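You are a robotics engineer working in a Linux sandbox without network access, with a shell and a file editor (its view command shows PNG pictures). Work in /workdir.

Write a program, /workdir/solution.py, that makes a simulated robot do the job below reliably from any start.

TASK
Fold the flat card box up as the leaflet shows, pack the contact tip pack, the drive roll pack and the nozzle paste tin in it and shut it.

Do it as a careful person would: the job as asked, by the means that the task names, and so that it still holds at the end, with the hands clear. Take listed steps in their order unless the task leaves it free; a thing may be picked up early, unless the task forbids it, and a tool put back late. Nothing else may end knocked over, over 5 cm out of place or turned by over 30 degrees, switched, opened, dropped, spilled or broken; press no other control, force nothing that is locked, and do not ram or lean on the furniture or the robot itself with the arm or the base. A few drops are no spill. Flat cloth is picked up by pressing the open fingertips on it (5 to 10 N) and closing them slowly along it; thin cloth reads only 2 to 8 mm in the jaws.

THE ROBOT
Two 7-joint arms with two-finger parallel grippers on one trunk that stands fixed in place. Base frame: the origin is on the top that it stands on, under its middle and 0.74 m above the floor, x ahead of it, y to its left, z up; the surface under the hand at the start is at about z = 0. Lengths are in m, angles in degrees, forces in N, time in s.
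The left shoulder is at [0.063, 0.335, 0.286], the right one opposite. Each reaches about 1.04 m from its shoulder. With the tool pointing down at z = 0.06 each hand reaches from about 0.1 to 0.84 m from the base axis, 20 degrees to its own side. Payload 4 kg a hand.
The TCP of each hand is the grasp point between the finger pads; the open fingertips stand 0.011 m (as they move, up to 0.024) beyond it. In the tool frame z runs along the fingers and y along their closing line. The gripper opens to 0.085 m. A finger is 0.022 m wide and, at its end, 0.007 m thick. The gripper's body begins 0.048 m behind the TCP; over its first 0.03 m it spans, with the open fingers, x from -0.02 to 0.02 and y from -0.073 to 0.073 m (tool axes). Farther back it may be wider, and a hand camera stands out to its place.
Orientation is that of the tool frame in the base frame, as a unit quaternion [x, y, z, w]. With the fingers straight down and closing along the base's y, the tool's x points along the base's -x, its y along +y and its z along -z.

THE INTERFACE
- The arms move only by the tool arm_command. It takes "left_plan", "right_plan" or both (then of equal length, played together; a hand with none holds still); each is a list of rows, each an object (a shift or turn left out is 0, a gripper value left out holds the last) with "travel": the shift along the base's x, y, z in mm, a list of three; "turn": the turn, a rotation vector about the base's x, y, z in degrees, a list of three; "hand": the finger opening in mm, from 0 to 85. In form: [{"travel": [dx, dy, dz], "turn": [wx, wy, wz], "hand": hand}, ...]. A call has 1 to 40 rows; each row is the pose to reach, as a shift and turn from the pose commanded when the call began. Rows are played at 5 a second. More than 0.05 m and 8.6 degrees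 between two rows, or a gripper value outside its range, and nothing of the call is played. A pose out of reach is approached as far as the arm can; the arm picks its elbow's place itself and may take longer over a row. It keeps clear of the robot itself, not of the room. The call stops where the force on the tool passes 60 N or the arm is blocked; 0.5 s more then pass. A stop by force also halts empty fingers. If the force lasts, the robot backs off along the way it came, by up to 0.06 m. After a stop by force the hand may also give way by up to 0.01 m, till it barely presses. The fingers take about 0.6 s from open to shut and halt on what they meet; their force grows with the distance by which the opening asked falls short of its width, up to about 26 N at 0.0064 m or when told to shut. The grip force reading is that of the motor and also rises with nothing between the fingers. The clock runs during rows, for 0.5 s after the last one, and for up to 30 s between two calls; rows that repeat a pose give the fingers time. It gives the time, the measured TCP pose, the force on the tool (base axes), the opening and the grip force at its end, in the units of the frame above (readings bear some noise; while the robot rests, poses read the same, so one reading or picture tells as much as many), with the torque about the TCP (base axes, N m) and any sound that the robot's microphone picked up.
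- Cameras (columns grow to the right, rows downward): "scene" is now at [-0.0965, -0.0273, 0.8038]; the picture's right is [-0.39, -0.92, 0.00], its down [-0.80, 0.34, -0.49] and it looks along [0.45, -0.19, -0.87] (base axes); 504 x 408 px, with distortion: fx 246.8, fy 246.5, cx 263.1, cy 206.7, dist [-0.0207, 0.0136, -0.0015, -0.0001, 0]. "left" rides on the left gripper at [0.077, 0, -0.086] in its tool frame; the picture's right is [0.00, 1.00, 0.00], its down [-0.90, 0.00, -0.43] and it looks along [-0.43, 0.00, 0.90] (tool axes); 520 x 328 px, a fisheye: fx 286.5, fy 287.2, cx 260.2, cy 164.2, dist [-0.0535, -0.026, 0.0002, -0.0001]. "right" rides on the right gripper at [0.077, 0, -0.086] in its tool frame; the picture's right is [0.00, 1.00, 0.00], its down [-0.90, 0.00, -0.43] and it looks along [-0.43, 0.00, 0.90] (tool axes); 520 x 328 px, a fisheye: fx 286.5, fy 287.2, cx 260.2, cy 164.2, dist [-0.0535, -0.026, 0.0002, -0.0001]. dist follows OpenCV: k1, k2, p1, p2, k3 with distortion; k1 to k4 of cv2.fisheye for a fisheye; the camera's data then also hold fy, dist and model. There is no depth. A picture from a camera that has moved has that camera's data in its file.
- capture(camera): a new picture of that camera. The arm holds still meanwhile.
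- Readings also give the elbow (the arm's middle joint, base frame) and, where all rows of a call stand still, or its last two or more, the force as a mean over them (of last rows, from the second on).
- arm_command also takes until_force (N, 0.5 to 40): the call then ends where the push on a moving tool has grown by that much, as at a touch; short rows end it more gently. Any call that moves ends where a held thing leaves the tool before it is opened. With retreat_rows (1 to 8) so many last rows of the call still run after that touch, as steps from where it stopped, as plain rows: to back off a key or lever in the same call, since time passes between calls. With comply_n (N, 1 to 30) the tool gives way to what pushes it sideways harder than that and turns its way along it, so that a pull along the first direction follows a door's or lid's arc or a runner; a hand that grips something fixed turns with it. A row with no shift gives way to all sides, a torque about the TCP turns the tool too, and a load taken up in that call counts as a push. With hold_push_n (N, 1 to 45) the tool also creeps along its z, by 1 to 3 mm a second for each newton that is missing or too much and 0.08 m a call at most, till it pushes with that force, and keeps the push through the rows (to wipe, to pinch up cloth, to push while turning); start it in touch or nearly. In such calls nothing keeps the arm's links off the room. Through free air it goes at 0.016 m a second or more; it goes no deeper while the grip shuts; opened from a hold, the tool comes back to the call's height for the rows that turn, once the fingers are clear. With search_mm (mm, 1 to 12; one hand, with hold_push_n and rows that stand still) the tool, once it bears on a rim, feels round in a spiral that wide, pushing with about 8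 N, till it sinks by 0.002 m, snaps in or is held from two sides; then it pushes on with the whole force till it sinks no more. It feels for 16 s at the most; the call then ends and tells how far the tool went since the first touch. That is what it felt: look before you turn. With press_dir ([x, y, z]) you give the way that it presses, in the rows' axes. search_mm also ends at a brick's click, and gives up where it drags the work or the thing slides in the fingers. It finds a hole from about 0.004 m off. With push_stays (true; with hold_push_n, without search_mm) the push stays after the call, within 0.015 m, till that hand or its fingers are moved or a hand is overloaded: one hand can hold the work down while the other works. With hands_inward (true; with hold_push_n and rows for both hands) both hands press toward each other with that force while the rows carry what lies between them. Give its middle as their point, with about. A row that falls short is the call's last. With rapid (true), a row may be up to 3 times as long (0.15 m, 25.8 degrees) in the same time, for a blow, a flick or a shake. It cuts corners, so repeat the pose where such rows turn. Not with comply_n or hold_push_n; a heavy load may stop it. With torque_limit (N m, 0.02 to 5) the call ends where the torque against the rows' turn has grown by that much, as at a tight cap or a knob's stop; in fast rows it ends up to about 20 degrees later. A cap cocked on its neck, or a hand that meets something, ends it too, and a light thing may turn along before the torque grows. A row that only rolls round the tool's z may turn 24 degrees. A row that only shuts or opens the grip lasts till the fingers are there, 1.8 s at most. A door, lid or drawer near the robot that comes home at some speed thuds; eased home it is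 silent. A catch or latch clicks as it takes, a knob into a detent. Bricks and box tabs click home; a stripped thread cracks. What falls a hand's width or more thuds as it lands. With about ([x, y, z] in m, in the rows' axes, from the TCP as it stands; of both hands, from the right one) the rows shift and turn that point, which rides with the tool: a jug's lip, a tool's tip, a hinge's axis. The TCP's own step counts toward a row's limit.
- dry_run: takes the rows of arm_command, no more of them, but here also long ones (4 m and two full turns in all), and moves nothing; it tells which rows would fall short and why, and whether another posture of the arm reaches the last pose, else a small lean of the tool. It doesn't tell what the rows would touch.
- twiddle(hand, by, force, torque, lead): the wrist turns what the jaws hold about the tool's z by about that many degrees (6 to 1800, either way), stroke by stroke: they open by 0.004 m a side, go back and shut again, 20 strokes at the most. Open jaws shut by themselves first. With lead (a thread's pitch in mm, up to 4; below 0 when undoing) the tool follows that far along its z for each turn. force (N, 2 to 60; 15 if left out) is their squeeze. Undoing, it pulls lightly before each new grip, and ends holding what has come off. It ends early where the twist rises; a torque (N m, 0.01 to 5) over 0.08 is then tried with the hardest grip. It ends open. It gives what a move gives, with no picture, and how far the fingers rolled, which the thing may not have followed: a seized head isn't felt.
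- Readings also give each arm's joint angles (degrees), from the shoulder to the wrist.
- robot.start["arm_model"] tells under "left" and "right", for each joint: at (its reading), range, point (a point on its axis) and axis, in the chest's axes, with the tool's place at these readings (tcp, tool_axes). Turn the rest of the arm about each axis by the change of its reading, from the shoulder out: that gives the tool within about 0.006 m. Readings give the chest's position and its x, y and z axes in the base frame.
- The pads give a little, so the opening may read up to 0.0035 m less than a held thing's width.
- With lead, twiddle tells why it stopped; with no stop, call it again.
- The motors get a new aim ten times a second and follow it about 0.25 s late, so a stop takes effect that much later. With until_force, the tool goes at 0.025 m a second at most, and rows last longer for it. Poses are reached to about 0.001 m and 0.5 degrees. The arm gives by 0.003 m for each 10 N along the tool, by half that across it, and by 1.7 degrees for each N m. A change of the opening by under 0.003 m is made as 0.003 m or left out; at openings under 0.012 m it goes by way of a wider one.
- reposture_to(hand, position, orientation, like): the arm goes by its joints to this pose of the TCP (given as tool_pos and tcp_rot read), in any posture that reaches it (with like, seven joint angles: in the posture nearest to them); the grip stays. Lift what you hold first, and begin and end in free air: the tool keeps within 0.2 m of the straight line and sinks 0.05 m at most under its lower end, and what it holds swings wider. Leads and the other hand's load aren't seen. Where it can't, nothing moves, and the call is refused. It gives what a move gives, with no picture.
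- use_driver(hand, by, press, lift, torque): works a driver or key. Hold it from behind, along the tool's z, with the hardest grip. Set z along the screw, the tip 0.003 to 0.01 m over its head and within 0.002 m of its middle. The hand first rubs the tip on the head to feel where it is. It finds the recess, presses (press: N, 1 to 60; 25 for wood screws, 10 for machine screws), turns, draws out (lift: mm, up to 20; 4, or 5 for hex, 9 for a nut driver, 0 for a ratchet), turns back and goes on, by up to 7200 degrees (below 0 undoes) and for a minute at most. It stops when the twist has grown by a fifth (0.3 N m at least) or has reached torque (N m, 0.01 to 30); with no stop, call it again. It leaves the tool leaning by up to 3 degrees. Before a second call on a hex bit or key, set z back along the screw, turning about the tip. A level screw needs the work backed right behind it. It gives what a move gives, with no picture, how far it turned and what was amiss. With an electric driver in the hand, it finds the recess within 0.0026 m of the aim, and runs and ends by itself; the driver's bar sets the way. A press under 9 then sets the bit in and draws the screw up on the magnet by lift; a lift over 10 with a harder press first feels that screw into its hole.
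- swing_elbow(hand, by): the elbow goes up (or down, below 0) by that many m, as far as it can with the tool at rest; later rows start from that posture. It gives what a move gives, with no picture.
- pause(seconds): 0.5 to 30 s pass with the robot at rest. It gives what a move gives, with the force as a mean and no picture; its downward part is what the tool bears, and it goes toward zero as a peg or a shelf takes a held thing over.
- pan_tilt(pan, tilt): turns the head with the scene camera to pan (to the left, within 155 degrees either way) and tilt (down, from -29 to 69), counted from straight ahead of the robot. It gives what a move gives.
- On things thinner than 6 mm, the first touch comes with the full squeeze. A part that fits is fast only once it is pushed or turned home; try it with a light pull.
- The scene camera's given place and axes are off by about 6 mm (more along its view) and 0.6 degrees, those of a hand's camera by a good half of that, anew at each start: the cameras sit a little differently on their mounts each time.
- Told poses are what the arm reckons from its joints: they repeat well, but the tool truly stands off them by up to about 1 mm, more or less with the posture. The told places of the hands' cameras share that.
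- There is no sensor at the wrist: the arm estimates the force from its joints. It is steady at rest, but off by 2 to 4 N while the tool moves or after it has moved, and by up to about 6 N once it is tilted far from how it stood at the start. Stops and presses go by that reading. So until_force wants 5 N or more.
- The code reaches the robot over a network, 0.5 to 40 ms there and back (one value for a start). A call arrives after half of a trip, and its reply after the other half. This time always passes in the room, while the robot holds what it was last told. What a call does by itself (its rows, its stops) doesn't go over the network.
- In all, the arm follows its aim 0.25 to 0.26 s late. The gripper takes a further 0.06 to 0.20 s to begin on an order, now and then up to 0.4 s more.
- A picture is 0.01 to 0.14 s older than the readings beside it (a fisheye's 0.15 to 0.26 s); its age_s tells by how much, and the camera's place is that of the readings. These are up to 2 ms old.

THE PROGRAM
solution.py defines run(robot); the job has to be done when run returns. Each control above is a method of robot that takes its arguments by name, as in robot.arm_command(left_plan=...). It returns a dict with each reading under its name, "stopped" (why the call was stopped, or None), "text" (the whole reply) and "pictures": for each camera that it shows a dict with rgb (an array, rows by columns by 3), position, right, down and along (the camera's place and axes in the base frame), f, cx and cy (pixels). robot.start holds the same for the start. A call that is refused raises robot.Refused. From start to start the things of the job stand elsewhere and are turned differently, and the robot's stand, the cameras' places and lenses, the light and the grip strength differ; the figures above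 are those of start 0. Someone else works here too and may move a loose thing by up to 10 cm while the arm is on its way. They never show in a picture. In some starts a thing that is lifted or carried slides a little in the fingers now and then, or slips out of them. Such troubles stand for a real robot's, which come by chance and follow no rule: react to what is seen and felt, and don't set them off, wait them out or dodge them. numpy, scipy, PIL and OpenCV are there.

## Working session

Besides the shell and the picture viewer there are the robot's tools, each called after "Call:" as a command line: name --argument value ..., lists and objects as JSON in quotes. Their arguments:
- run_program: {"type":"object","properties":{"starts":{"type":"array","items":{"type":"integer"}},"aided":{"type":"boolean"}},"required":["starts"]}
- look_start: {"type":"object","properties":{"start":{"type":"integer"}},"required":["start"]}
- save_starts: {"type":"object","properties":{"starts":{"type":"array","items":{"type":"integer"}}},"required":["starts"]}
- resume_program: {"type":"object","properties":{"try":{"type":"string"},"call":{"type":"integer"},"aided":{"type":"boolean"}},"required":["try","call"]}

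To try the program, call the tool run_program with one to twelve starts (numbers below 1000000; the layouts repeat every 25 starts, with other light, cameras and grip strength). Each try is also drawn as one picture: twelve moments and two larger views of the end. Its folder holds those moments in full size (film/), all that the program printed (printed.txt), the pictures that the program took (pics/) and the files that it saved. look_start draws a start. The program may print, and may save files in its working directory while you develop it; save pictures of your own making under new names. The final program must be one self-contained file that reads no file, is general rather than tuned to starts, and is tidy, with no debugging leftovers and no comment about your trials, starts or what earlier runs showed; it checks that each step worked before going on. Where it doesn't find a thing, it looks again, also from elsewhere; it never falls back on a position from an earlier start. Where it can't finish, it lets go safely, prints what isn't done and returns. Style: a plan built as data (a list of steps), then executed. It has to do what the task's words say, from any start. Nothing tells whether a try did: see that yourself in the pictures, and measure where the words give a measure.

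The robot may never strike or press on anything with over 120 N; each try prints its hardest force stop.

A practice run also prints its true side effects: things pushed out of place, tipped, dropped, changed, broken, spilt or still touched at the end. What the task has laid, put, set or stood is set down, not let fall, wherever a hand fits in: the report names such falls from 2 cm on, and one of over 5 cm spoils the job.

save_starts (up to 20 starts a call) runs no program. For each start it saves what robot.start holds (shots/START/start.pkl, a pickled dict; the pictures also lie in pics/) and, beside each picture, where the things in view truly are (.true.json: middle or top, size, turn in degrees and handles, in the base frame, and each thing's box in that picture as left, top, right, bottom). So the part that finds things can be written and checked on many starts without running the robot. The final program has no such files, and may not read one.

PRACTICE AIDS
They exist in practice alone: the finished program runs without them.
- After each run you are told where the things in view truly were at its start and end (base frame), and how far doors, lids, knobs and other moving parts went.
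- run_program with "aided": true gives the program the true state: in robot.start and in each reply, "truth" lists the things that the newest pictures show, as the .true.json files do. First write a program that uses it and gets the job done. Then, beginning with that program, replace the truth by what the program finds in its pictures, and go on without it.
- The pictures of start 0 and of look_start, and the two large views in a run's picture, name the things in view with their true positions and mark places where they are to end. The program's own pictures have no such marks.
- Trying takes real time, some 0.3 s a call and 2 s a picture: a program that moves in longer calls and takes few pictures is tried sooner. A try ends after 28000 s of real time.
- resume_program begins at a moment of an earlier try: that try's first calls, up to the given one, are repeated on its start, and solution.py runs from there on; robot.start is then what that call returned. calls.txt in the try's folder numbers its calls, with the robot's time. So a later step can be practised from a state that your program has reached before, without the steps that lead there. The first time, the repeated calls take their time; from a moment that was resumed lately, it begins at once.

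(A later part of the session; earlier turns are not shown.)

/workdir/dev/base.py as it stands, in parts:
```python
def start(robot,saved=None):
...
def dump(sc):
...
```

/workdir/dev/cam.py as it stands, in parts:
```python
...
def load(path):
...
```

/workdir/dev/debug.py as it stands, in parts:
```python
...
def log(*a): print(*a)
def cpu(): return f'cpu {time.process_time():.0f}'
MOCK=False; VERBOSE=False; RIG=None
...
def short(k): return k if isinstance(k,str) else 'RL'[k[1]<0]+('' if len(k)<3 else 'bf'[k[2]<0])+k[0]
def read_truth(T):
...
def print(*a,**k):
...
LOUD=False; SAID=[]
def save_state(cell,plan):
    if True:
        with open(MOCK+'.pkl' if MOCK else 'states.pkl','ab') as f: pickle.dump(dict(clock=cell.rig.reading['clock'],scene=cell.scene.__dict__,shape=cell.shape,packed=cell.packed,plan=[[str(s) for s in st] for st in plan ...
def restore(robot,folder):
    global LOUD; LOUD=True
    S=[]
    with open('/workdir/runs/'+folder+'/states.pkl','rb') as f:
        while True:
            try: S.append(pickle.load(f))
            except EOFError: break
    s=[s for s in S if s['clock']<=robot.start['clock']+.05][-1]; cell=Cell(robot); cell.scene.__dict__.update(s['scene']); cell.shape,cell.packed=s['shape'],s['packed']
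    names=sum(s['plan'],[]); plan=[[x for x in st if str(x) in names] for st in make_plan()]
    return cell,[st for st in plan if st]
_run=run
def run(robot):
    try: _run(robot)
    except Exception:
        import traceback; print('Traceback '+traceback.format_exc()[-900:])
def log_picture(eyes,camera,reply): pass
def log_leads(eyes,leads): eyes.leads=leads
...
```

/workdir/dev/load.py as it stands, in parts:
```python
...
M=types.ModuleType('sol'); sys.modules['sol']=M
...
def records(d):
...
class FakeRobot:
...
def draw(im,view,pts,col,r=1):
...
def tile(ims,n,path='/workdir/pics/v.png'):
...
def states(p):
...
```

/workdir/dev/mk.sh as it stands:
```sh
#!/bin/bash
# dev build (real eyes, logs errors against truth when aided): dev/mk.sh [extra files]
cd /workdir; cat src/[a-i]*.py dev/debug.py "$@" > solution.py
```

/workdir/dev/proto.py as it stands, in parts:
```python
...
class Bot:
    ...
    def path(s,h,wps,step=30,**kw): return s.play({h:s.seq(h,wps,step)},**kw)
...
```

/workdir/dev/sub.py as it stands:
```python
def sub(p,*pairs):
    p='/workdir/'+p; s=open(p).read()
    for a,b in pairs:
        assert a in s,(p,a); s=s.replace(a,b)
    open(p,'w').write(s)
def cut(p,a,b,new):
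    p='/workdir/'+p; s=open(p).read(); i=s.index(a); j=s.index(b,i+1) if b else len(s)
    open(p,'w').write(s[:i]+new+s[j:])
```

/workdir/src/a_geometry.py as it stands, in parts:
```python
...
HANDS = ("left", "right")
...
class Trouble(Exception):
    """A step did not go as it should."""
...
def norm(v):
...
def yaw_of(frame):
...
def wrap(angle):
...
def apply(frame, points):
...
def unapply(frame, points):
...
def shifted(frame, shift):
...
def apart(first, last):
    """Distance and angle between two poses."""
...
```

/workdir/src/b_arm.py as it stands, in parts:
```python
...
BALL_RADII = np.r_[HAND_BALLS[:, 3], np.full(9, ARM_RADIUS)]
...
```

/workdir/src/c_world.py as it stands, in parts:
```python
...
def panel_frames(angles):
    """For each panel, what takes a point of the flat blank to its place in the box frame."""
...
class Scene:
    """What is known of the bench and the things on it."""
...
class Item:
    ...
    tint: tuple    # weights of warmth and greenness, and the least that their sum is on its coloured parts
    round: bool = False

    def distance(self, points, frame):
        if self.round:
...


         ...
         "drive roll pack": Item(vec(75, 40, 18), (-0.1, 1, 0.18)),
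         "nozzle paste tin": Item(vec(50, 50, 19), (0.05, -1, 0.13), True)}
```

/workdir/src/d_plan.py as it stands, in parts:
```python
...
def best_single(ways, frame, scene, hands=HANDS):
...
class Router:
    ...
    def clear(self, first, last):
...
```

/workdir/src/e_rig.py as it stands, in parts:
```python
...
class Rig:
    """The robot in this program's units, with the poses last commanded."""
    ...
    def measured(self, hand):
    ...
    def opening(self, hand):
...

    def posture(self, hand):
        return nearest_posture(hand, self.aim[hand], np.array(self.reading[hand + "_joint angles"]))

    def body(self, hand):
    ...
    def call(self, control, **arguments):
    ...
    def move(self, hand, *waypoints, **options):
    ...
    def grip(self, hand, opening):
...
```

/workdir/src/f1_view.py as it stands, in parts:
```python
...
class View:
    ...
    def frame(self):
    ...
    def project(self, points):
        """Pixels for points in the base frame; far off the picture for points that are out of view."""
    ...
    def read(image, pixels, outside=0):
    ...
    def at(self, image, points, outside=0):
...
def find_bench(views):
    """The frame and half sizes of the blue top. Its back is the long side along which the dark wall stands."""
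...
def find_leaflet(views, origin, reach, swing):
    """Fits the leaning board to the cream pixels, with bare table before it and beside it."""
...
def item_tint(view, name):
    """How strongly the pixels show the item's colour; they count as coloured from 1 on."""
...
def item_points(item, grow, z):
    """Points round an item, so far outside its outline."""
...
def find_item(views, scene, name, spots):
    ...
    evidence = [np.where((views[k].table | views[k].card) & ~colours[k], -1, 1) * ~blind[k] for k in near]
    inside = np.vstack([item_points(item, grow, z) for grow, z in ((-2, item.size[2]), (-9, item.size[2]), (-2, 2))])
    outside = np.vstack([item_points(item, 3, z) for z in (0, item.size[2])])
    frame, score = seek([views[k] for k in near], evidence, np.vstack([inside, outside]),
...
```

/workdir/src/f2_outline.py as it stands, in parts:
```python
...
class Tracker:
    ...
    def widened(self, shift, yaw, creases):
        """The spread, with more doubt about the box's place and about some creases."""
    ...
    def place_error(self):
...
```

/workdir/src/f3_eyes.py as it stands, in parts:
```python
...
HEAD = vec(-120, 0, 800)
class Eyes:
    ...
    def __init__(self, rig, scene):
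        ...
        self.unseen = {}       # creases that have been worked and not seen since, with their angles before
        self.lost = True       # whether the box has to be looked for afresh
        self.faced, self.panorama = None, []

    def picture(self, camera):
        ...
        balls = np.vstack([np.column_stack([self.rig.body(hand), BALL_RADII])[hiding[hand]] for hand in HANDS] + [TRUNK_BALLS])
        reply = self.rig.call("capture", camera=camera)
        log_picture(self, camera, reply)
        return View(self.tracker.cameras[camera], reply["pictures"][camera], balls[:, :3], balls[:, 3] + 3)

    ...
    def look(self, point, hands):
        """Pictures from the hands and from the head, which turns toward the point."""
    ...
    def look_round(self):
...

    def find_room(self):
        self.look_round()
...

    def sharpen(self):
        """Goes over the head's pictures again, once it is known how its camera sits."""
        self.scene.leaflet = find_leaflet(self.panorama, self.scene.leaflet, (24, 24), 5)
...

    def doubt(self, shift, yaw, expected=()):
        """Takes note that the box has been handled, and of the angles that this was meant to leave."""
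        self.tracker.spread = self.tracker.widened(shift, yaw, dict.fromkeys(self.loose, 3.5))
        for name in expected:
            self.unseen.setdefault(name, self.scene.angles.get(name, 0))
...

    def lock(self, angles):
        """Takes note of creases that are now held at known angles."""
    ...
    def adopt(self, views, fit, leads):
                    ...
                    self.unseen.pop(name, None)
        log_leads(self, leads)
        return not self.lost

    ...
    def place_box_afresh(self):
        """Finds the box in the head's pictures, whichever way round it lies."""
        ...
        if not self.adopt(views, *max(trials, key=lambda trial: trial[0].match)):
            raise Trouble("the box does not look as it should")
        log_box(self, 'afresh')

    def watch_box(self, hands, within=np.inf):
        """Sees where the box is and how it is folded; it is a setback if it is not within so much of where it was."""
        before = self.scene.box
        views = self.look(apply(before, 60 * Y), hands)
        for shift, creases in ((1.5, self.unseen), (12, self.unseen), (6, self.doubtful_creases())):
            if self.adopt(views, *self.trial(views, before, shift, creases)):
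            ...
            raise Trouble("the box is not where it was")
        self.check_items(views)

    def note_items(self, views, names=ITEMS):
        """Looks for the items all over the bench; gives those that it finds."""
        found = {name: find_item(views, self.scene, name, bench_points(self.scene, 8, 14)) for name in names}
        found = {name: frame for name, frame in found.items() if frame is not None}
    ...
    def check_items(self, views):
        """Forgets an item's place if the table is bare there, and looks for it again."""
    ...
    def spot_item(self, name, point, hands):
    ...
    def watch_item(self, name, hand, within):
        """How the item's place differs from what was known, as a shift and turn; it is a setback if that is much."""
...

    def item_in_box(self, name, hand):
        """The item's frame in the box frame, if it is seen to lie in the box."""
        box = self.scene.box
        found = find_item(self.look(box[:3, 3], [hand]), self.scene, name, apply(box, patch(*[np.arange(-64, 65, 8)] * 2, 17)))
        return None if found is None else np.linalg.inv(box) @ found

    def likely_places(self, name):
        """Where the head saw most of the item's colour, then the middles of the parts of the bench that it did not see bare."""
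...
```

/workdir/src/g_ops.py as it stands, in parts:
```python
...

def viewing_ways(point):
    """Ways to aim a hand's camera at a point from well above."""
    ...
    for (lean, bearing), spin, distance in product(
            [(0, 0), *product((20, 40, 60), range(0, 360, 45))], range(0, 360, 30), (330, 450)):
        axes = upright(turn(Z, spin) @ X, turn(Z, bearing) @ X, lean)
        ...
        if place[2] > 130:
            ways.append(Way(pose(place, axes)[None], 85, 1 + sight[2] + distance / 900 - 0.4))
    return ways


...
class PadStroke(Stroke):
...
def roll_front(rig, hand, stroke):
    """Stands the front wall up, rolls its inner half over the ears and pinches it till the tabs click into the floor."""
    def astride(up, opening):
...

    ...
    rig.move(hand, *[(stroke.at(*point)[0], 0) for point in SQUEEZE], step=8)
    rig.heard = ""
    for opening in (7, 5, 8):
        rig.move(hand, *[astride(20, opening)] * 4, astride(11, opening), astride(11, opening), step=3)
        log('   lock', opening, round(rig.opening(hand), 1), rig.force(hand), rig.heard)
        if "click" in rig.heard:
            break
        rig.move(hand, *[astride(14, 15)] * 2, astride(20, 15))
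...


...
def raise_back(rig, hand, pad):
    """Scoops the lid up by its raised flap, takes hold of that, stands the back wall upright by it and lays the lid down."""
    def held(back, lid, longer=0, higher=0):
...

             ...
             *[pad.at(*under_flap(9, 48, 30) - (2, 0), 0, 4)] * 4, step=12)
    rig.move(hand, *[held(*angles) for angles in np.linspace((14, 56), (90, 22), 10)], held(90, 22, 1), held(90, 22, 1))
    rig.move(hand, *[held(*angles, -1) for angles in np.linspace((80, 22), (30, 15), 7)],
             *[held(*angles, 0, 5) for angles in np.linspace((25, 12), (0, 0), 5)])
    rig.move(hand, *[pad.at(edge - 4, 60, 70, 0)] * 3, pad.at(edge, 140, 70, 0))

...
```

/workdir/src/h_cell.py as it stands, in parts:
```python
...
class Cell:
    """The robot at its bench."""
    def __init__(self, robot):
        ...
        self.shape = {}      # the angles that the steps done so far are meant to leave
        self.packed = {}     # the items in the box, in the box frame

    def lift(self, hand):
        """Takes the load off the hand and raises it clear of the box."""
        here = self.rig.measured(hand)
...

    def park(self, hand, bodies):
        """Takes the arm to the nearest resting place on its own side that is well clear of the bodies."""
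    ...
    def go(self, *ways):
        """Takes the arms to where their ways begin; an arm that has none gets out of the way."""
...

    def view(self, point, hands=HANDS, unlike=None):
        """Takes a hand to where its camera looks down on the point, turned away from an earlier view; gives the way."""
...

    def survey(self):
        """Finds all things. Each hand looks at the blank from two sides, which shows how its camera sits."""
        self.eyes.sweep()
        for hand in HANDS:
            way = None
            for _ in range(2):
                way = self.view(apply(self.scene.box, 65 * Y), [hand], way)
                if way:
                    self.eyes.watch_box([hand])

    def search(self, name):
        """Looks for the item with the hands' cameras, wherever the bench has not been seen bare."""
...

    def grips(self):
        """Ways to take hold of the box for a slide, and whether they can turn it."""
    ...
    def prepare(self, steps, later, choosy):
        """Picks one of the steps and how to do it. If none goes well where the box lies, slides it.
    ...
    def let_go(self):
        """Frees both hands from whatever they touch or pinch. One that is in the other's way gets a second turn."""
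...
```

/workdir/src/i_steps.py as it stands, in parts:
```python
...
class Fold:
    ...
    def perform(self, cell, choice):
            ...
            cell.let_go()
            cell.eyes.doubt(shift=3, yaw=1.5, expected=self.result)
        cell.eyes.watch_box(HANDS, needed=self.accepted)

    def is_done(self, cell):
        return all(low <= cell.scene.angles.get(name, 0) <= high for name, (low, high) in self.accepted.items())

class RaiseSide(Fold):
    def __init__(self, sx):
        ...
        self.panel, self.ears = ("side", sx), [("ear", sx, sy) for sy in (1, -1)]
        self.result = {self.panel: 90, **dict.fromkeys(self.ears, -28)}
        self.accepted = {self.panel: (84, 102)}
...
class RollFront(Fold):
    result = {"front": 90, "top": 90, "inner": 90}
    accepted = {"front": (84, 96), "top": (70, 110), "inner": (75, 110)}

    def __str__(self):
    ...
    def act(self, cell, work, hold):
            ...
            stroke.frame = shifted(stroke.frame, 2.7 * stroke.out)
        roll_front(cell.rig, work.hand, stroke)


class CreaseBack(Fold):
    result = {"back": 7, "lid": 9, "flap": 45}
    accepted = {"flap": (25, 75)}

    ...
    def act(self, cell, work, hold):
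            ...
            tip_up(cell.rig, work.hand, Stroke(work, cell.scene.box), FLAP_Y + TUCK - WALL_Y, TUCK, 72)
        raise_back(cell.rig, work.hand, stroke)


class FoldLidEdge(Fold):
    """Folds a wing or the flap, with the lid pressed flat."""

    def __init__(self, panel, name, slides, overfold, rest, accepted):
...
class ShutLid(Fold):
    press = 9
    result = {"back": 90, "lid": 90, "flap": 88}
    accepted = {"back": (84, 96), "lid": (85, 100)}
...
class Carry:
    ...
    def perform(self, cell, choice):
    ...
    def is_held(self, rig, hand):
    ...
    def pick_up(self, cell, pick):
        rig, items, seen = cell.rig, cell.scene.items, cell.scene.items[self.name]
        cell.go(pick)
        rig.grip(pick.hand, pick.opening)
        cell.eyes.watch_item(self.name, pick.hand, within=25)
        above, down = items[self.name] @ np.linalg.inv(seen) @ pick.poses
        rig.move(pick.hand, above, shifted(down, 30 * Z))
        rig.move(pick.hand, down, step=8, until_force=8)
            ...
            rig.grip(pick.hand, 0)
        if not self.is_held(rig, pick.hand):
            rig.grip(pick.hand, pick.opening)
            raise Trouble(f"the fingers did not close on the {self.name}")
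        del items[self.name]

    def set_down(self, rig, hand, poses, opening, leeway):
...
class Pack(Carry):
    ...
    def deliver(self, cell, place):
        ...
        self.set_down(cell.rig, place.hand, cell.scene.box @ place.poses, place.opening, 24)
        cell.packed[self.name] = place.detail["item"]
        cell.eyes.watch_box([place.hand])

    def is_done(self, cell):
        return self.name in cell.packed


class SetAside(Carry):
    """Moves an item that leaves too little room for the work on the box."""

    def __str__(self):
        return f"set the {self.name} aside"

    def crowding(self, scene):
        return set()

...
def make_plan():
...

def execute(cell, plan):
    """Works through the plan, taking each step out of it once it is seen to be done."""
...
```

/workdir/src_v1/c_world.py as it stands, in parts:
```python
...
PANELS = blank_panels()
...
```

```bash
cd /workdir && export OMP_NUM_THREADS=1 OPENBLAS_NUM_THREADS=1 && python3 - <<'E'
import sys; sys.path.insert(0,'dev')
from sub import *
# eyes
sub('src/f3_eyes.py',
('''        self.lost = True       # whether the box has to be looked for afresh
''','''        self.lost = True       # whether the box has to be looked for afresh
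        self.handled = False   # whether it has been handled since the last look
'''),
('''        reply = self.rig.call("capture", camera=camera)
''','''        balls = np.vstack([balls] + [(*self.rig.aim[hand][:3, 3], 42) for hand in HANDS if self.rig.is_holding(hand)])
        reply = self.rig.call("capture", camera=camera)
'''),
('''        self.tracker.spread = self.tracker.widened(shift, yaw, dict.fromkeys(self.loose, 3.5))
''','''        self.handled, self.tracker.spread = True, self.tracker.widened(shift, yaw, dict.fromkeys(self.loose, 3.5))
'''),
('''        views = self.look(apply(before, 60 * Y), hands)
''','''        views, self.handled = self.look(apply(before, 60 * Y), hands), False
'''))
sub('src/e_rig.py',('''    def posture(self, hand):''','''    def is_holding(self, hand):
        return self.opening(hand) > 12 and self.reading[hand + "_finger_force"] > 8

    def posture(self, hand):'''))
sub('src/g_ops.py',
('def viewing_ways(point):','def viewing_ways(point, nearest):'),
('range(0, 360, 30), (330, 450)):','range(0, 360, 30), (nearest, nearest + 120)):'),
('1 + sight[2] + distance / 900 - 0.4))','1 + sight[2] + (distance - nearest) / 900))'),
('''    rig.heard = ""
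''',''),
('''pinches it till the tabs click into the floor."""''','''pinches it till both tabs click into the floor."""'''),
('''        if "click" in rig.heard:
''','''        if rig.heard.count("click") >= 2:
'''),
('''held(90, 22, 1), held(90, 22, 1))
''','''held(90, 22, 1), held(90, 22, 1))
    if rig.opening(hand) < 1.2:
        raise Trouble("the fingers missed the lid's flap")
'''))
cut('src/h_cell.py','    def lift(self, hand):','    def park(','''    def lift(self, hand, height=80):
        """Takes the load off the hand and raises it clear of the box."""
        here = self.rig.measured(hand)
        if here[2, 3] < height - 5:
            self.rig.move(hand, here, shifted(here, 5 * Z), shifted(here, (height - here[2, 3]) * Z), step=15)

''')
cut('src/h_cell.py','    def view(self','    def grips(','''    def stand_clear(self):
        """Takes both arms away from where they are, and out of the head's sight of the box."""
        for hand in HANDS:
            with suppress(OutOfReach):
                self.lift(hand, 170)
        for hand in HANDS:
            sight = [] if self.scene.box is None else [np.linspace(HEAD, apply(self.scene.box, y * Y), len(BALL_RADII)) for y in (-90, 200)]
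            self.park(hand, np.array(sight or [self.rig.body(hand)]))

    def view(self, point, distance, hands=HANDS, unlike=None):
        """Takes a hand to where its camera looks down on the point, turned away from an earlier view; gives the way."""
        ways = viewing_ways(point, distance)
        if unlike:
            ways = [replace(way, cost=way.cost + 0.6 * way.poses[0][:3, 0] @ unlike.poses[0][:3, 0]) for way in ways]
        way = best_single(ways, np.eye(4), self.scene, hands)
        if way:
            self.go(way)
            self.rig.grip(way.hand, way.opening)
        return way

    def take_stock(self):
        """Looks for all that is not known well enough to go on."""
        eyes = self.eyes
        if eyes.lost:
            if eyes.panorama:
                self.stand_clear()
            eyes.survey()
        while self.first_looks:
            hand, unlike = self.first_looks[0]
            way = self.view(apply(self.scene.box, 65 * Y), 330, [hand], unlike)
            self.first_looks[:1] = [(hand, way)] if way and not unlike else []
            eyes.watch_box([hand], searching=True)
            if not self.first_looks:
                eyes.sharpen()
        if eyes.handled:
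            eyes.watch_box(HANDS)
        for name in ITEMS:
            if name not in self.scene.items and name not in self.packed:
                self.search(name)

    def search(self, name):
        """Looks for the item with the head, and with the hands' cameras wherever the bench has not been seen bare."""
        self.eyes.look_round()
        if self.eyes.note_items(self.eyes.panorama, [name]):
            return
        for point in self.eyes.likely_places(name):
            way = self.view(point, 330)
            if way and self.eyes.spot_item(name, point, [way.hand]):
                return
        raise Trouble(f"the {name} is nowhere to be seen")

    def inspect(self, creases):
        """Looks at the panels of these creases from close by and from several sides, as long as one is in doubt."""
        way = None
        for _ in range(3):
            name = next((name for name in creases if name in self.eyes.unseen), None)
            if name:
                middle = apply(self.scene.box @ panel_frames(self.scene.angles)[name], PANELS[name].outline.mean(0))
                log('   inspect', short(name))
                way = self.view(middle, 270, unlike=way)
                self.eyes.watch_box(HANDS)

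''')
sub('src/h_cell.py',('''        self.packed = {}     # the items in the box, in the box frame
''','''        self.packed = {}     # the items in the box, in the box frame
        # Each hand first looks at the blank from two sides, which shows how its camera sits.
        self.first_looks = [(hand, None) for hand in HANDS]
'''))
cut('src/f3_eyes.py','    def find_room(self):','    def sharpen(','''    def survey(self):
        """Finds the bench, the leaflet, the box and those items that the head can see."""
        scene = self.scene
        self.look_round()
        if scene.bench is None:
            scene.bench, scene.bench_half = find_bench(self.panorama)
            scene.leaflet = find_leaflet(self.panorama, scene.bench, scene.bench_half - 90, 40)
        self.note_items(self.panorama, [name for name in ITEMS if scene.box is None])
        self.place_box_afresh()

''')
sub('src/f3_eyes.py',('def watch_box(self, hands, within=np.inf):','def watch_box(self, hands, within=np.inf, searching=False):'),
('''        self.check_items(views)

''','''        self.check_items(views)
        if searching:
            self.note_items(views, [name for name in ITEMS if name not in self.scene.items])

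'''),
('''            raise Trouble("the box does not look as it should")
''','''            raise Trouble("the box does not look as it should")
        self.handled = True
'''))
sub('src/i_steps.py',
('''            cell.eyes.doubt(shift=3, yaw=1.5, expected=self.result)
        cell.eyes.watch_box(HANDS, needed=self.accepted)

    def is_done(self, cell):
''','''            cell.eyes.doubt(shift=3, yaw=1.5, expected=self.result)

    def is_done(self, cell):
        cell.inspect(self.accepted)
'''),
('**dict.fromkeys(self.ears, -28)}','**dict.fromkeys(self.ears, -38)}'),
('''    result = {"front": 90, "top": 90, "inner": 90}
    accepted = {"front": (84, 96), "top": (70, 110), "inner": (75, 110)}
''','''    result = {"front": 89.5, "top": 81.5, "inner": 97.5}
    accepted = {"front": (84, 96), "top": (70, 110), "inner": (75, 110)}
'''),
('''        roll_front(cell.rig, work.hand, stroke)
''','''        cell.rig.heard = ""
        roll_front(cell.rig, work.hand, stroke)
        if cell.rig.heard.count("click") >= 2:
            self.accepted = {"front": self.accepted["front"]}

    def is_done(self, cell):
        if super().is_done(cell):
            cell.eyes.lock({**dict.fromkeys(cell.shape, 90), **self.result})
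            return True
        return False
'''),
('result = {"back": 7, "lid": 9, "flap": 45}\n    accepted = {"flap": (25, 75)}','result = {"back": 6, "lid": 9, "flap": 42}\n    accepted = {"back": (3, 30), "flap": (25, 75)}'),
('result = {"back": 90, "lid": 90, "flap": 88}','result = {"back": 89, "lid": 92, "flap": 87}'),
('''        rig, items, seen = cell.rig, cell.scene.items, cell.scene.items[self.name]
''','''        rig = cell.rig
'''),
('''        cell.eyes.watch_item(self.name, pick.hand, within=25)
        above, down = items[self.name] @ np.linalg.inv(seen) @ pick.poses
''','''        above, down = cell.eyes.watch_item(self.name, pick.hand, within=25) @ pick.poses
'''),
('''        if not self.is_held(rig, pick.hand):
            rig.grip(pick.hand, pick.opening)
            raise Trouble(f"the fingers did not close on the {self.name}")
        del items[self.name]
''','''        del cell.scene.items[self.name]
        if not self.is_held(rig, pick.hand):
            rig.grip(pick.hand, pick.opening)
            raise Trouble(f"the fingers did not close on the {self.name}")
'''),
('''        cell.packed[self.name] = place.detail["item"]
        cell.eyes.watch_box([place.hand])

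    def is_done(self, cell):
        return self.name in cell.packed
''','''        cell.packed[self.name] = place.detail["item"]
        cell.eyes.doubt(shift=2, yaw=1)

    def is_done(self, cell):
        way = None
        for _ in range(3 if self.name in cell.packed else 0):
            found = cell.eyes.item_in_box(self.name)
            if found is not None:
                log('   in box', found[:2, 3], round(yaw_of(found)))
                cell.packed[self.name] = found
                return True
            way = cell.view(cell.scene.box[:3, 3], 270, unlike=way)
        cell.packed.pop(self.name, None)
        return False
'''))
sub('src/f3_eyes.py',('def item_in_box(self, name, hand):','def item_in_box(self, name):'),('self.look(box[:3, 3], [hand]), self.scene','self.look(box[:3, 3], HANDS), self.scene'))
cut('src/i_steps.py','def execute(cell, plan):',None,'''def next_step(cell, plan, unmoved):
    """The step to do now and how. Items that leave no room for it are first set aside, each once at the most."""
    while True:
        crowding = plan[0][0].crowding(cell.scene) & unmoved
        step, choice = cell.prepare(plan[0], plan[1] if len(plan) > 1 else [], bool(crowding))
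        if choice.work:
            return step, choice
        if crowding:
            plan.insert(0, [SetAside(name) for name in sorted(crowding)])
            unmoved -= crowding
        elif isinstance(step, SetAside):
            del plan[0]
        else:
            raise Trouble(f"the hands cannot get into place to {step}")


def execute(cell, plan):
    """Works through the plan, taking each step out of it once it is seen to be done."""
    tries, step, unmoved = 0, None, set(ITEMS)
    while plan and tries < MOST_TRIES:
        tries += 1
        save_state(cell, plan)
        try:
            cell.take_stock()
            if step in plan[0] and step.is_done(cell):
                print(f"Done: {step}", cell.rig.reading['clock'], cpu())
                cell.shape.update(step.result)
                plan[0].remove(step)
                plan[:], tries = [stage for stage in plan if stage], 0
                continue
            if step in plan[0]:
                print(f"Setback: it did not work out to {step}")
                step = None
                continue
            step, choice = next_step(cell, plan, unmoved)
            step.perform(cell, choice)
        except Trouble as trouble:
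            print(f"Setback: {trouble}")
            cell.let_go()


MOST_TRIES = 14


def run(robot):
    cell, plan = Cell(robot), make_plan()
    execute(cell, plan)
    with suppress(Trouble):
        cell.stand_clear()
    for stage in plan:
        for step in stage:
            print(f"Not done: {step}")
''')
# debug
cut('dev/debug.py','def save_state(','_run=run','''def save_state(cell,plan):
    e=cell.eyes
    with open(MOCK+'.pkl' if MOCK else 'states.pkl','ab') as f: pickle.dump(dict(clock=cell.rig.reading['clock'],scene=cell.scene.__dict__,shape=cell.shape,packed=cell.packed,plan=[[str(s) for s in st] for st in plan],
        eyes={k:getattr(e,k,None) for k in('loose','unseen','lost','handled')},spread=hasattr(e,'tracker') and e.tracker.spread,cams=hasattr(e,'tracker') and {k:c.__dict__ for k,c in e.tracker.cameras.items()},first=len(cell.first_looks)),f)
def restore(robot,folder):
    global LOUD; LOUD=True
    S=[]
    with open('/workdir/runs/'+folder+'/states.pkl','rb') as f:
        while True:
            try: S.append(pickle.load(f))
            except EOFError: break
    s=[s for s in S if s['clock']<=robot.start['clock']+.05][-1]; cell=Cell(robot); cell.scene.__dict__.update(s['scene']); cell.shape,cell.packed=s['shape'],s['packed']
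    cell.eyes.__dict__.update(s['eyes']); cell.eyes.tracker.spread=s['spread']; cell.first_looks=[]; cell.eyes.panorama=[None]
    for k,c in s['cams'].items(): cell.eyes.tracker.cameras[k].__dict__.update(c)
    names=sum(s['plan'],[]); plan=[[x for x in st if str(x) in names] for st in make_plan()]
    return cell,[st for st in plan if st]
''')
cut('dev/debug.py','def log_picture(',None,'''TRUTH=dict(angles={},items={}); FRESH=[]; LOOK=[0]
def log_picture(eyes,camera,reply):
    global RIG; RIG=eyes.rig; t=reply.get('truth',[]); FRESH.extend(t)
    if MOCK: return
    pic=dict(reply['pictures'][camera]); pic['rgb']=cv2.imencode('.png',pic['rgb'])[1]; e=eyes
    with open('looks.pkl','ab') as f:
        pickle.dump(dict(n=LOOK[0],cam=camera,pic=pic,truth=t,reading={k:v for k,v in e.rig.reading.items() if k not in('pictures','truth','text','arm_model')},scene=e.scene.__dict__,
            eyes={k:getattr(e,k) for k in('loose','unseen')},spread=e.tracker.spread,cams={k:c.__dict__ for k,c in e.tracker.cameras.items()}),f)
def log_leads(eyes,leads): eyes.leads=leads
def fresh_truth():
    T=read_truth(FRESH); TRUTH['angles'].update(T['angles']); TRUTH['items'].update(T['items']); return T
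def log_box(eyes,tag):
    T=fresh_truth(); sc=eyes.scene; out=[]; FRESH.clear()
    if 'box' in T and sc.box is not None: out.append(f"err {unapply(T['box'],sc.box[:3,3])[:2]} {wrap(yaw_of(sc.box)-yaw_of(T['box'])):.1f}"+(f" TILT {T['tilt']}" if T['tilt']>2 else ''))
    for k in CREASES:
        a=sc.angles.get(k,0); t=T['angles'].get(k)
        if k in eyes.leads or (t is not None and abs(a-t)>5): out.append(f"{short(k)} {a:.0f}"+('' if t is None else f"({t:.0f})"+'!'*(abs(a-t)>8))+(f" c{eyes.leads[k]:.0f}" if k in eyes.leads else '')+'?'*(k in eyes.unseen))
    log(f"  look {LOOK[0]} t{eyes.rig.reading['clock']:.0f} {'LOST ' if eyes.lost else ''}{tag} m{eyes.tracker.match:.2f} sd{eyes.tracker.place_error():.1f}",*out); LOOK[0]+=1
def log_items(eyes,found):
    fresh_truth(); T=TRUTH
    if found: log('  items',LOOK[0],*[n[:3]+(f" {apart(f,T['items'][n])[0]:.1f}/{0 if ITEMS[n].round else (yaw_of(f)-yaw_of(T['items'][n])+90)%180-90:.0f}" if n in T['items'] else f' {f[:2,3]}') for n,f in found.items()])
    if found: LOOK[0]+=1
''')
E
cat dev/mock.py dev/allmock.sh
```

```text
"""Kinematic stand-in for the robot: catches crashes and unreachable rows."""
import sys, pickle, json, numpy as np, runpy, time
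from scipy.spatial.transform import Rotation as Rot
import types; M=types.ModuleType('sol'); sys.modules['sol']=M; G=M.__dict__; exec(compile(open('/workdir/solution.py').read(),'solution.py','exec'),G); G['MOCK']='/tmp/mock/states_'+sys.argv[1]; open(G['MOCK']+'.pkl','wb')
BL=eval(open('/workdir/dev/leaflets.txt').read())
CELL=[]; _ci=G['Cell'].__init__; G['Cell'].__init__=lambda s,r:(_ci(s,r),CELL.append(s))[0]
class Mock:
    class Refused(Exception): pass
    def __init__(s,n):
        s.start=pickle.load(open(f'/workdir/shots/{n}/start.pkl','rb'))
        s.start['truth']=json.load(open(f'/workdir/shots/{n}/pics/000_scene.true.json'))['things']
        if n in BL: s.start['truth'].append(dict(name='leaflet',centre=[BL[n][0]/1000,BL[n][1]/1000,0],yaw=BL[n][2]))
        s.st={k:v for k,v in s.start.items()}; s.n=0; s.t=0; s.st['truth']=[]
    def reply(s):
        s.n+=1; o=dict(s.st); o.update(stopped=None,text='',clock=round(s.t,1)); return o
    def put(s,h,p,R,like=None):
        T=G['pose'](np.array(p)*1000+24*R[:,2],R)
        q=G['nearest_posture'](h,T,np.array(like if like is not None else s.st[h+'_joint angles']))
        m=np.minimum(q-G['JOINT_LOW'],G['JOINT_HIGH']-q).min()
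        if m<2 or G['inverse'](h,T)[2]<2: print('REACH',s.n+1,h,np.round(p,3),round(m),file=sys.stderr)
        s.st[h+'_tool_pos']=list(p); s.st[h+'_tcp_rot']=Rot.from_matrix(R).as_quat().tolist(); s.st[h+'_joint angles']=q
    def arm_command(s,**k):
        for h in('left','right'):
            rows=k.get(h+'_plan')
            if not rows: continue
            p=np.array(s.st[h+'_tool_pos']); R=Rot.from_quat(s.st[h+'_tcp_rot']).as_matrix(); last=np.zeros(3)
            for i,r in enumerate(rows):
                t=np.array(r.get('travel',[0,0,0])); assert np.linalg.norm(t-last)<=50.01; last=t
                assert 0<=r.get('hand',0)<=85
                if 'hand' in r: s.st[h+'_gripper_width']=r['hand']/1000 or max([0]+[G['ITEMS'][n].size[1]/1000 for n,f in CELL[0].scene.items.items() if np.linalg.norm(f[:3,3]-1000*p)<45 and len(rows)==1])
                if i%3==0 or i==len(rows)-1: s.put(h,p+t/1000,Rot.from_rotvec(np.radians(r.get('turn',[0,0,0]))).as_matrix()@R)
            s.t+=.5+.2*len(rows)
        return s.reply()
    def reposture_to(s,hand,position,orientation,like=None):
        s.t+=1+np.abs(np.array(like)-s.st[hand+'_joint angles']).max()/30
        s.put(hand,position,Rot.from_quat(orientation).as_matrix(),like); return s.reply()
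    def pause(s,seconds): s.t+=seconds; return s.reply()
    def capture(s,camera): return s.reply()
    def pan_tilt(s,pan,tilt): return s.reply()
G['Rig'].bear=lambda s,h,t,f,l: s.move(h,s.loaded(h,t,f)) or t
_go=G['Cell'].go; import os; os.makedirs('/tmp/go',exist_ok=True); K=[0]
def go(cell,*ways,**k):
    blob=pickle.dumps((cell.scene,{k:v for k,v in cell.rig.reading.items() if k not in('pictures','truth')},cell.rig.aim,ways))
    try: return _go(cell,*ways,**k)
    except G['Trouble']:
        K[0]+=1
        if K[0]==1: open(f'/tmp/go/{sys.argv[1]}.pkl','wb').write(blob)
        raise
if __name__=='__main__':
    G['Cell'].go=go
    m=Mock(int(sys.argv[1])); t=time.time()
    G['run'](m)
    print('mock ok',m.n,'calls',round(m.t),'s; cpu',round(time.time()-t))
#!/bin/bash
cd /workdir; mkdir -p /tmp/mock; export OMP_NUM_THREADS=1 OPENBLAS_NUM_THREADS=1
echo ${@:-$(seq 0 24)} | tr ' ' '\n' | xargs -P2 -I{} sh -c 'timeout 400 python3 dev/mock.py {} > /tmp/mock/{}.txt 2>&1'
for n in ${@:-$(seq 0 24)}; do f=/tmp/mock/$n.txt; echo "$n: done $(grep -c ^Done $f) slides $(grep -c ^slide $f) drag $(grep -c DRAG $f) reach $(grep -c REACH $f) minmerit $(grep ^choice $f | grep -oE ' [01]\.[0-9]+ (left|right)' | sort -n | head -1) | $(grep -m1 Setback $f | cut -c9-) | $(grep -m1 'Not done' $f | cut -c10-) | $(tail -1 $f | cut -c1-90)"; done
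```

```bash
cd /workdir && export OMP_NUM_THREADS=1 OPENBLAS_NUM_THREADS=1 && python3 - <<'E'
import sys; sys.path.insert(0,'dev')
from sub import *
sub('src/i_steps.py',('accepted = {"back": (3, 30), "flap": (25, 75)}\n','accepted = {"flap": (20, 75)}\n    raised = False\n'),
('''        raise_back(cell.rig, work.hand, stroke)
''','''        raise_back(cell.rig, work.hand, stroke)
        self.raised = True

    def is_done(self, cell):
        return self.raised and super().is_done(cell)
'''))
E
cat > dev/t_start.py <<'E'
import sys; sys.path.insert(0,'/workdir/dev')
from load import *
class Replay(Eyes):
    def mk(s,r):
        s.rig=Rig(FakeRobot(r['reading'])); s.rig.call=lambda c,camera: dict(pictures={camera:r['pic']},truth=r['truth']); return s.picture(r['cam'])
    def look(s,point,hands): s.V=[s.mk(r) for r in s.group]; return s.V
    def look_round(s): s.panorama=[s.mk(r) for r in s.pan]
for d in sys.argv[1:]:
    R=records(d); sc=Scene(); E=Replay(None,sc); E.pan=R[:5]; M.TRUTH.update(angles={},items={}); print(d[5:]); t=time.time()
    try:
        E.survey()
        for r in R[5:9]: E.group=[r]; E.watch_box([],searching=True)
        E.sharpen(); print('  missing',[n for n in ITEMS if n not in sc.items],round(time.time()-t,1),'s')
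    except Trouble as e: print(e)
E
python3 dev/t_start.py runs/068_start{2,5,9} runs/067_start{0,22,23} runs/062_start20 | cut -c1-150
```

```text
068_start2
  items 0 dri 3.5/5 noz 10.3/0
  look 1 t10 afresh m0.50 sd5.9 err [ 0.8 -0.6] -0.6
  look 2 t26 1.5 m0.97 sd3.5 err [-2.5 -0.3] -0.6
  look 3 t36 1.5 m0.97 sd1.5 err [-0.   1.3] -0.5
  items 4 con 16.1/-88
  look 5 t47 1.5 m0.97 sd2.3 err [-0.6  0.9] -0.7
  look 6 t59 1.5 m0.96 sd1.5 err [-0.9  0.2] -0.6
  items 7 dri 3.5/-1 noz 12.8/0
  missing [] 3.6 s
068_start5
  items 8 dri 8.3/6 noz 12.5/0
  look 9 t10 afresh m0.62 sd6.1 err [ 7.7 -1.2] 0.4
  look 10 t30 1.5 m0.96 sd3.5 err [-0.8  0. ] -0.4
  items 11 con 2.9/-1
  look 12 t40 1.5 m0.97 sd1.5 err [-0.2  0.9] -0.3
  look 13 t58 1.5 m0.95 sd2.3 err [0.3 1.3] -0.2
  look 14 t69 1.5 m0.95 sd1.5 err [0.8 0.6] -0.3
  items 15 con 2.2/-1 dri 6.4/4 noz 2.5/0
  missing [] 3.0 s
068_start9
  items 16 con 10.8/6 dri 11.4/10 noz 0.5/0
  look 17 t10 afresh m0.97 sd4.4 err [ 0.8 -3.2] 0.9
  look 18 t29 1.5 m0.91 sd3.2 err [ 0.7 -0.4] 0.1
  look 19 t43 1.5 m0.93 sd1.6 err [-0.4  0.6] 0.1
  look 20 t51 1.5 m0.96 sd2.4 err [0.5 1. ] 0.2
  look 21 t63 1.5 m0.94 sd1.6 err [-0.3  0.2] 0.1
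  items 22 con 1.4/1 dri 3.8/-3 noz 6.5/0
  missing [] 4.4 s
067_start0
  items 23 con 8.2/-1 dri 3.1/-2 noz 6.8/0
  look 24 t10 afresh m0.34 sd4.8 err [-1.3 -3.1] -0.4
  look 25 t22 1.5 m0.96 sd3.3 err [-2.2 -2.3] -0.4
  look 26 t33 1.5 m0.91 sd1.5 err [-0.4 -0.3] -0.3
  look 27 t55 1.5 m0.96 sd2.3 err [-0.7  0.9] -0.3
  look 28 t67 1.5 m0.97 sd1.5 err [-1.6 -0. ] -0.3
  items 29 con 5.9/-11 dri 2.9/10 noz 9.0/0
  missing [] 3.1 s
067_start22
  items 30 con 22.6/3 dri 18.3/-7 noz 14.3/0
  look 31 t10 afresh m0.61 sd6.4 err [3.7 2.9] 0.9
  look 32 t28 1.5 m0.96 sd3.6 err [1.1 1.1] 0.5
  look 33 t38 1.5 m0.96 sd1.5 err [-1.5 -0.6] 0.5
  look 34 t56 1.5 m0.93 sd2.3 err [-1.4  0.2] 0.6
  look 35 t68 1.5 m0.95 sd1.7 err [1.2 0.6] 0.5
  items 36 con 2.9/-2 dri 2.9/-8 noz 11.9/0
  missing [] 2.8 s
067_start23
  items 37 con 12.0/3 dri 14.0/3 noz 15.7/0
  look 38 t10 afresh m0.59 sd6.0 err [ 0.6 -1.7] 0.4
  look 39 t30 1.5 m0.97 sd3.5 err [-0.1 -1.6] 0.5
  look 40 t40 1.5 m0.97 sd1.5 err [-0.7  0.4] 0.7
  look 41 t58 1.5 m0.96 sd2.3 err [-1.6  0.6] 0.5
  look 42 t69 1.5 m0.96 sd1.5 err [-0.  -0.4] 0.5
  items 43 con 4.1/3 dri 4.1/-0 noz 7.0/0
  missing [] 3.2 s
062_start20
  items 44 dri 18.3/2
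  look 45 t11 afresh m0.09 sd4.6 err [ 0.9 -1.1] 0.2
  items 46 dri 9.5/2
  missing ['contact tip pack', 'nozzle paste tin'] 3.4 s
```

```bash
cd /workdir && export OMP_NUM_THREADS=1 OPENBLAS_NUM_THREADS=1 && python3 - <<'E'
import sys; sys.path.insert(0,'dev')
from sub import *
sub('src/f3_eyes.py',('within=np.inf, searching=False','within=np.inf'),('''        if searching:
            self.note_items(views, [name for name in ITEMS if name not in self.scene.items])
''','''        return views
'''),('''"""Goes over the head's pictures again, once it is known how its camera sits."""''','''"""Goes over the first pictures again, once it is known how the cameras sit."""'''))
sub('src/h_cell.py',('eyes.watch_box([hand], searching=True)','eyes.panorama.append(eyes.watch_box([hand])[0])'))
sub('dev/t_start.py',('E.watch_box([],searching=True)','E.panorama.append(E.watch_box([])[0])'))
sub('dev/debug.py',('def log_leads(eyes,leads): eyes.leads=leads','def log_leads(eyes,leads,fit): eyes.leads=leads; eyes.tracker.match=fit.match'))
sub('src/f3_eyes.py',('log_leads(self, leads)','log_leads(self, leads, fit)'))
E
python3 dev/t_start.py runs/068_start{2,3,5,9,16,21} runs/067_start{0,22,23,1,4}  | grep -v "look\|missing \[\]" | cut -c1-150; dev/mk.sh
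```

```text
068_start2
  items 0 dri 3.5/5 noz 10.3/0
  items 6 con 2.3/-1 dri 1.0/-0 noz 11.6/0
068_start3
  items 7 con 24.1/83 dri 17.3/2 noz 24.5/0
  items 13 con 3.8/-15 dri 2.9/1 noz 12.7/0
068_start5
  items 14 dri 8.3/6 noz 12.5/0
  items 20 con 1.7/1 dri 6.4/4 noz 6.7/0
068_start9
  items 21 con 10.8/6 dri 11.4/10 noz 0.5/0
  items 27 con 1.2/-2 dri 2.5/-4 noz 4.5/0
068_start16
  items 28 con 11.8/-0 dri 8.8/-4 noz 10.6/0
  items 34 con 0.2/-0 dri 1.8/-1 noz 8.7/0
068_start21
  items 35 con 11.5/-7 dri 13.9/1 noz 18.0/0
  items 41 con 3.1/-0 dri 2.3/-5 noz 7.6/0
067_start0
  items 42 con 8.2/-1 dri 3.1/-2 noz 6.8/0
  items 48 con 3.1/-3 dri 5.4/-5 noz 9.9/0
067_start22
  items 49 con 22.6/3 dri 18.3/-7 noz 14.3/0
  items 55 con 1.0/-7 dri 2.9/-8 noz 5.2/0
067_start23
  items 56 con 12.0/3 dri 14.0/3 noz 15.7/0
  items 62 con 1.8/1 dri 3.8/-3 noz 7.3/0
067_start1
  items 63 con 4.9/73 noz 4.0/0
  items 69 con 1.9/-2 dri 3.6/-2 noz 13.1/0
067_start4
  items 70 con 11.5/-2 dri 2.5/4 noz 17.3/0
  items 76 con 2.2/0 dri 2.3/0 noz 9.9/0
```

```bash
cd /workdir && export OMP_NUM_THREADS=1 OPENBLAS_NUM_THREADS=1 && cat > /tmp/t.py <<'E'
import sys; sys.argv=sys.argv[:1]
exec(open('/workdir/dev/t_start.py').read())
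ims=[]
for d in ('runs/067_start1','runs/068_start3','runs/068_start2'):
    R=records(d); sc=Scene(); E=Replay(None,sc); E.pan=R[:5]; E.survey()
    for r in R[5:9]: E.group=[r]; E.panorama.append(E.watch_box([])[0])
    E.sharpen(); n='nozzle paste tin'; f=M.TRUTH['items'][n]
    V=sorted([v for v in E.panorama if v.at(v.shown,f[None,:3,3])[0]>.5],key=lambda v:norm(v.frame[:3,3]-f[:3,3]))[:2]
    for v in V:
        u,w=v.project(f[None,:3,3])[0].astype(int)+25
        for im in (v.rgb.astype(np.uint8),np.dstack([(item_tint(v,n)>1)*255,v.card*200,v.table*255]).astype(np.uint8)):
            im=cv2.resize(im,None,fx=5,fy=5,interpolation=cv2.INTER_NEAREST)
            draw(im,v,apply(f,item_points(ITEMS[n],0,19)),(0,255,0),2); draw(im,v,apply(sc.items[n],item_points(ITEMS[n],0,19)),(255,255,255),1)
            ims.append(np.pad(im,((125,125),(125,125),(0,0)))[(w-25)*5:(w+25)*5,(u-25)*5:(u+25)*5])
tile(ims,4)
E
python3 /tmp/t.py >/dev/null
```

```text
(no output)
```

View /workdir/pics/v.png

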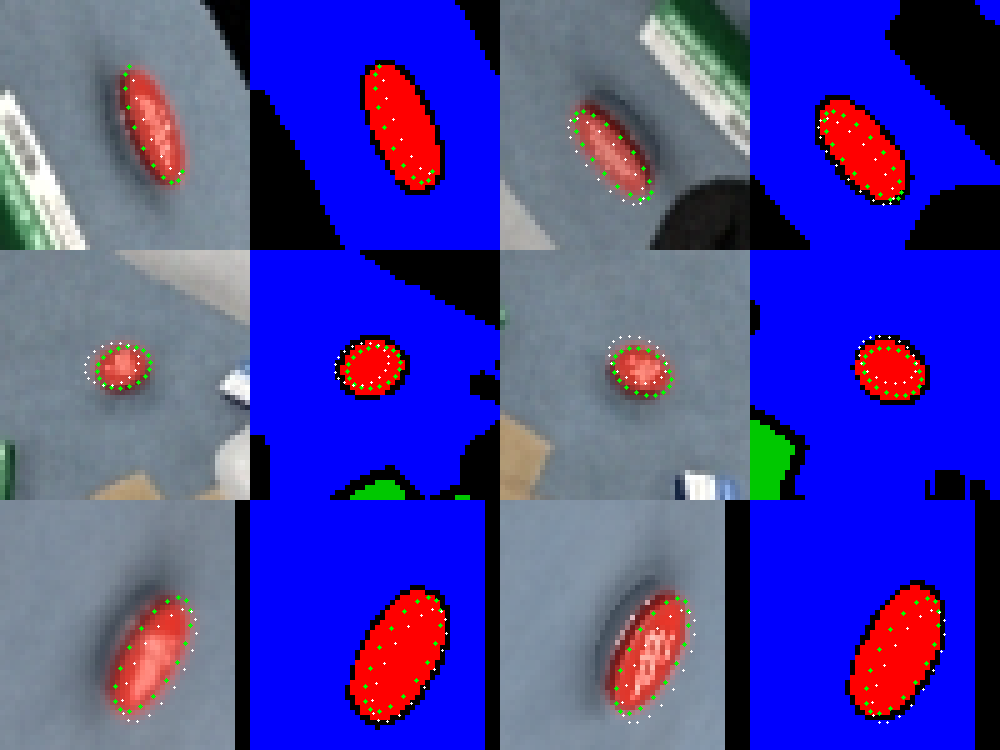

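```bash
cd /workdir && export OMP_NUM_THREADS=1 OPENBLAS_NUM_THREADS=1 && python3 - <<'E'
import sys; sys.path.insert(0,'dev')
from sub import *
sub('src/c_world.py',('''    round: bool = False
''','''    round: bool = False
    bright_from: float = 0    # below this height it mirrors the table
'''),('(0.05, -1, 0.13), True)','(0.05, -1, 0.13), True, 12)'))
sub('src/f1_view.py',('(-2, 2))])','(-2, item.bright_from + 2))])'),('for z in (0, item.size[2])])','for z in (item.bright_from, item.size[2])])'))
E
python3 dev/t_start.py runs/068_start{2,3,5,9,16,21} runs/067_start{0,22,23,1,4}  | grep -v "look\|missing \[\]" | awk 'NR%3==0' | cut -c1-150; dev/mk.sh
```

```text
  items 6 con 2.3/-1 dri 1.0/-0 noz 8.3/0
  items 13 con 3.8/-15 dri 2.9/1 noz 9.1/0
  items 20 con 1.7/1 dri 6.4/4 noz 11.1/0
  items 27 con 1.2/-2 dri 2.5/-4 noz 3.7/0
  items 34 con 0.2/-0 dri 1.8/-1 noz 9.3/0
  items 41 con 3.1/-0 dri 2.3/-5 noz 8.8/0
  items 48 con 3.1/-3 dri 5.4/-5 noz 8.3/0
  items 55 con 1.0/-7 dri 2.9/-8 noz 5.2/0
  items 62 con 1.8/1 dri 3.8/-3 noz 12.6/0
  items 69 con 1.9/-2 dri 3.6/-2 noz 9.7/0
  items 76 con 2.2/0 dri 2.3/0 noz 5.4/0
```

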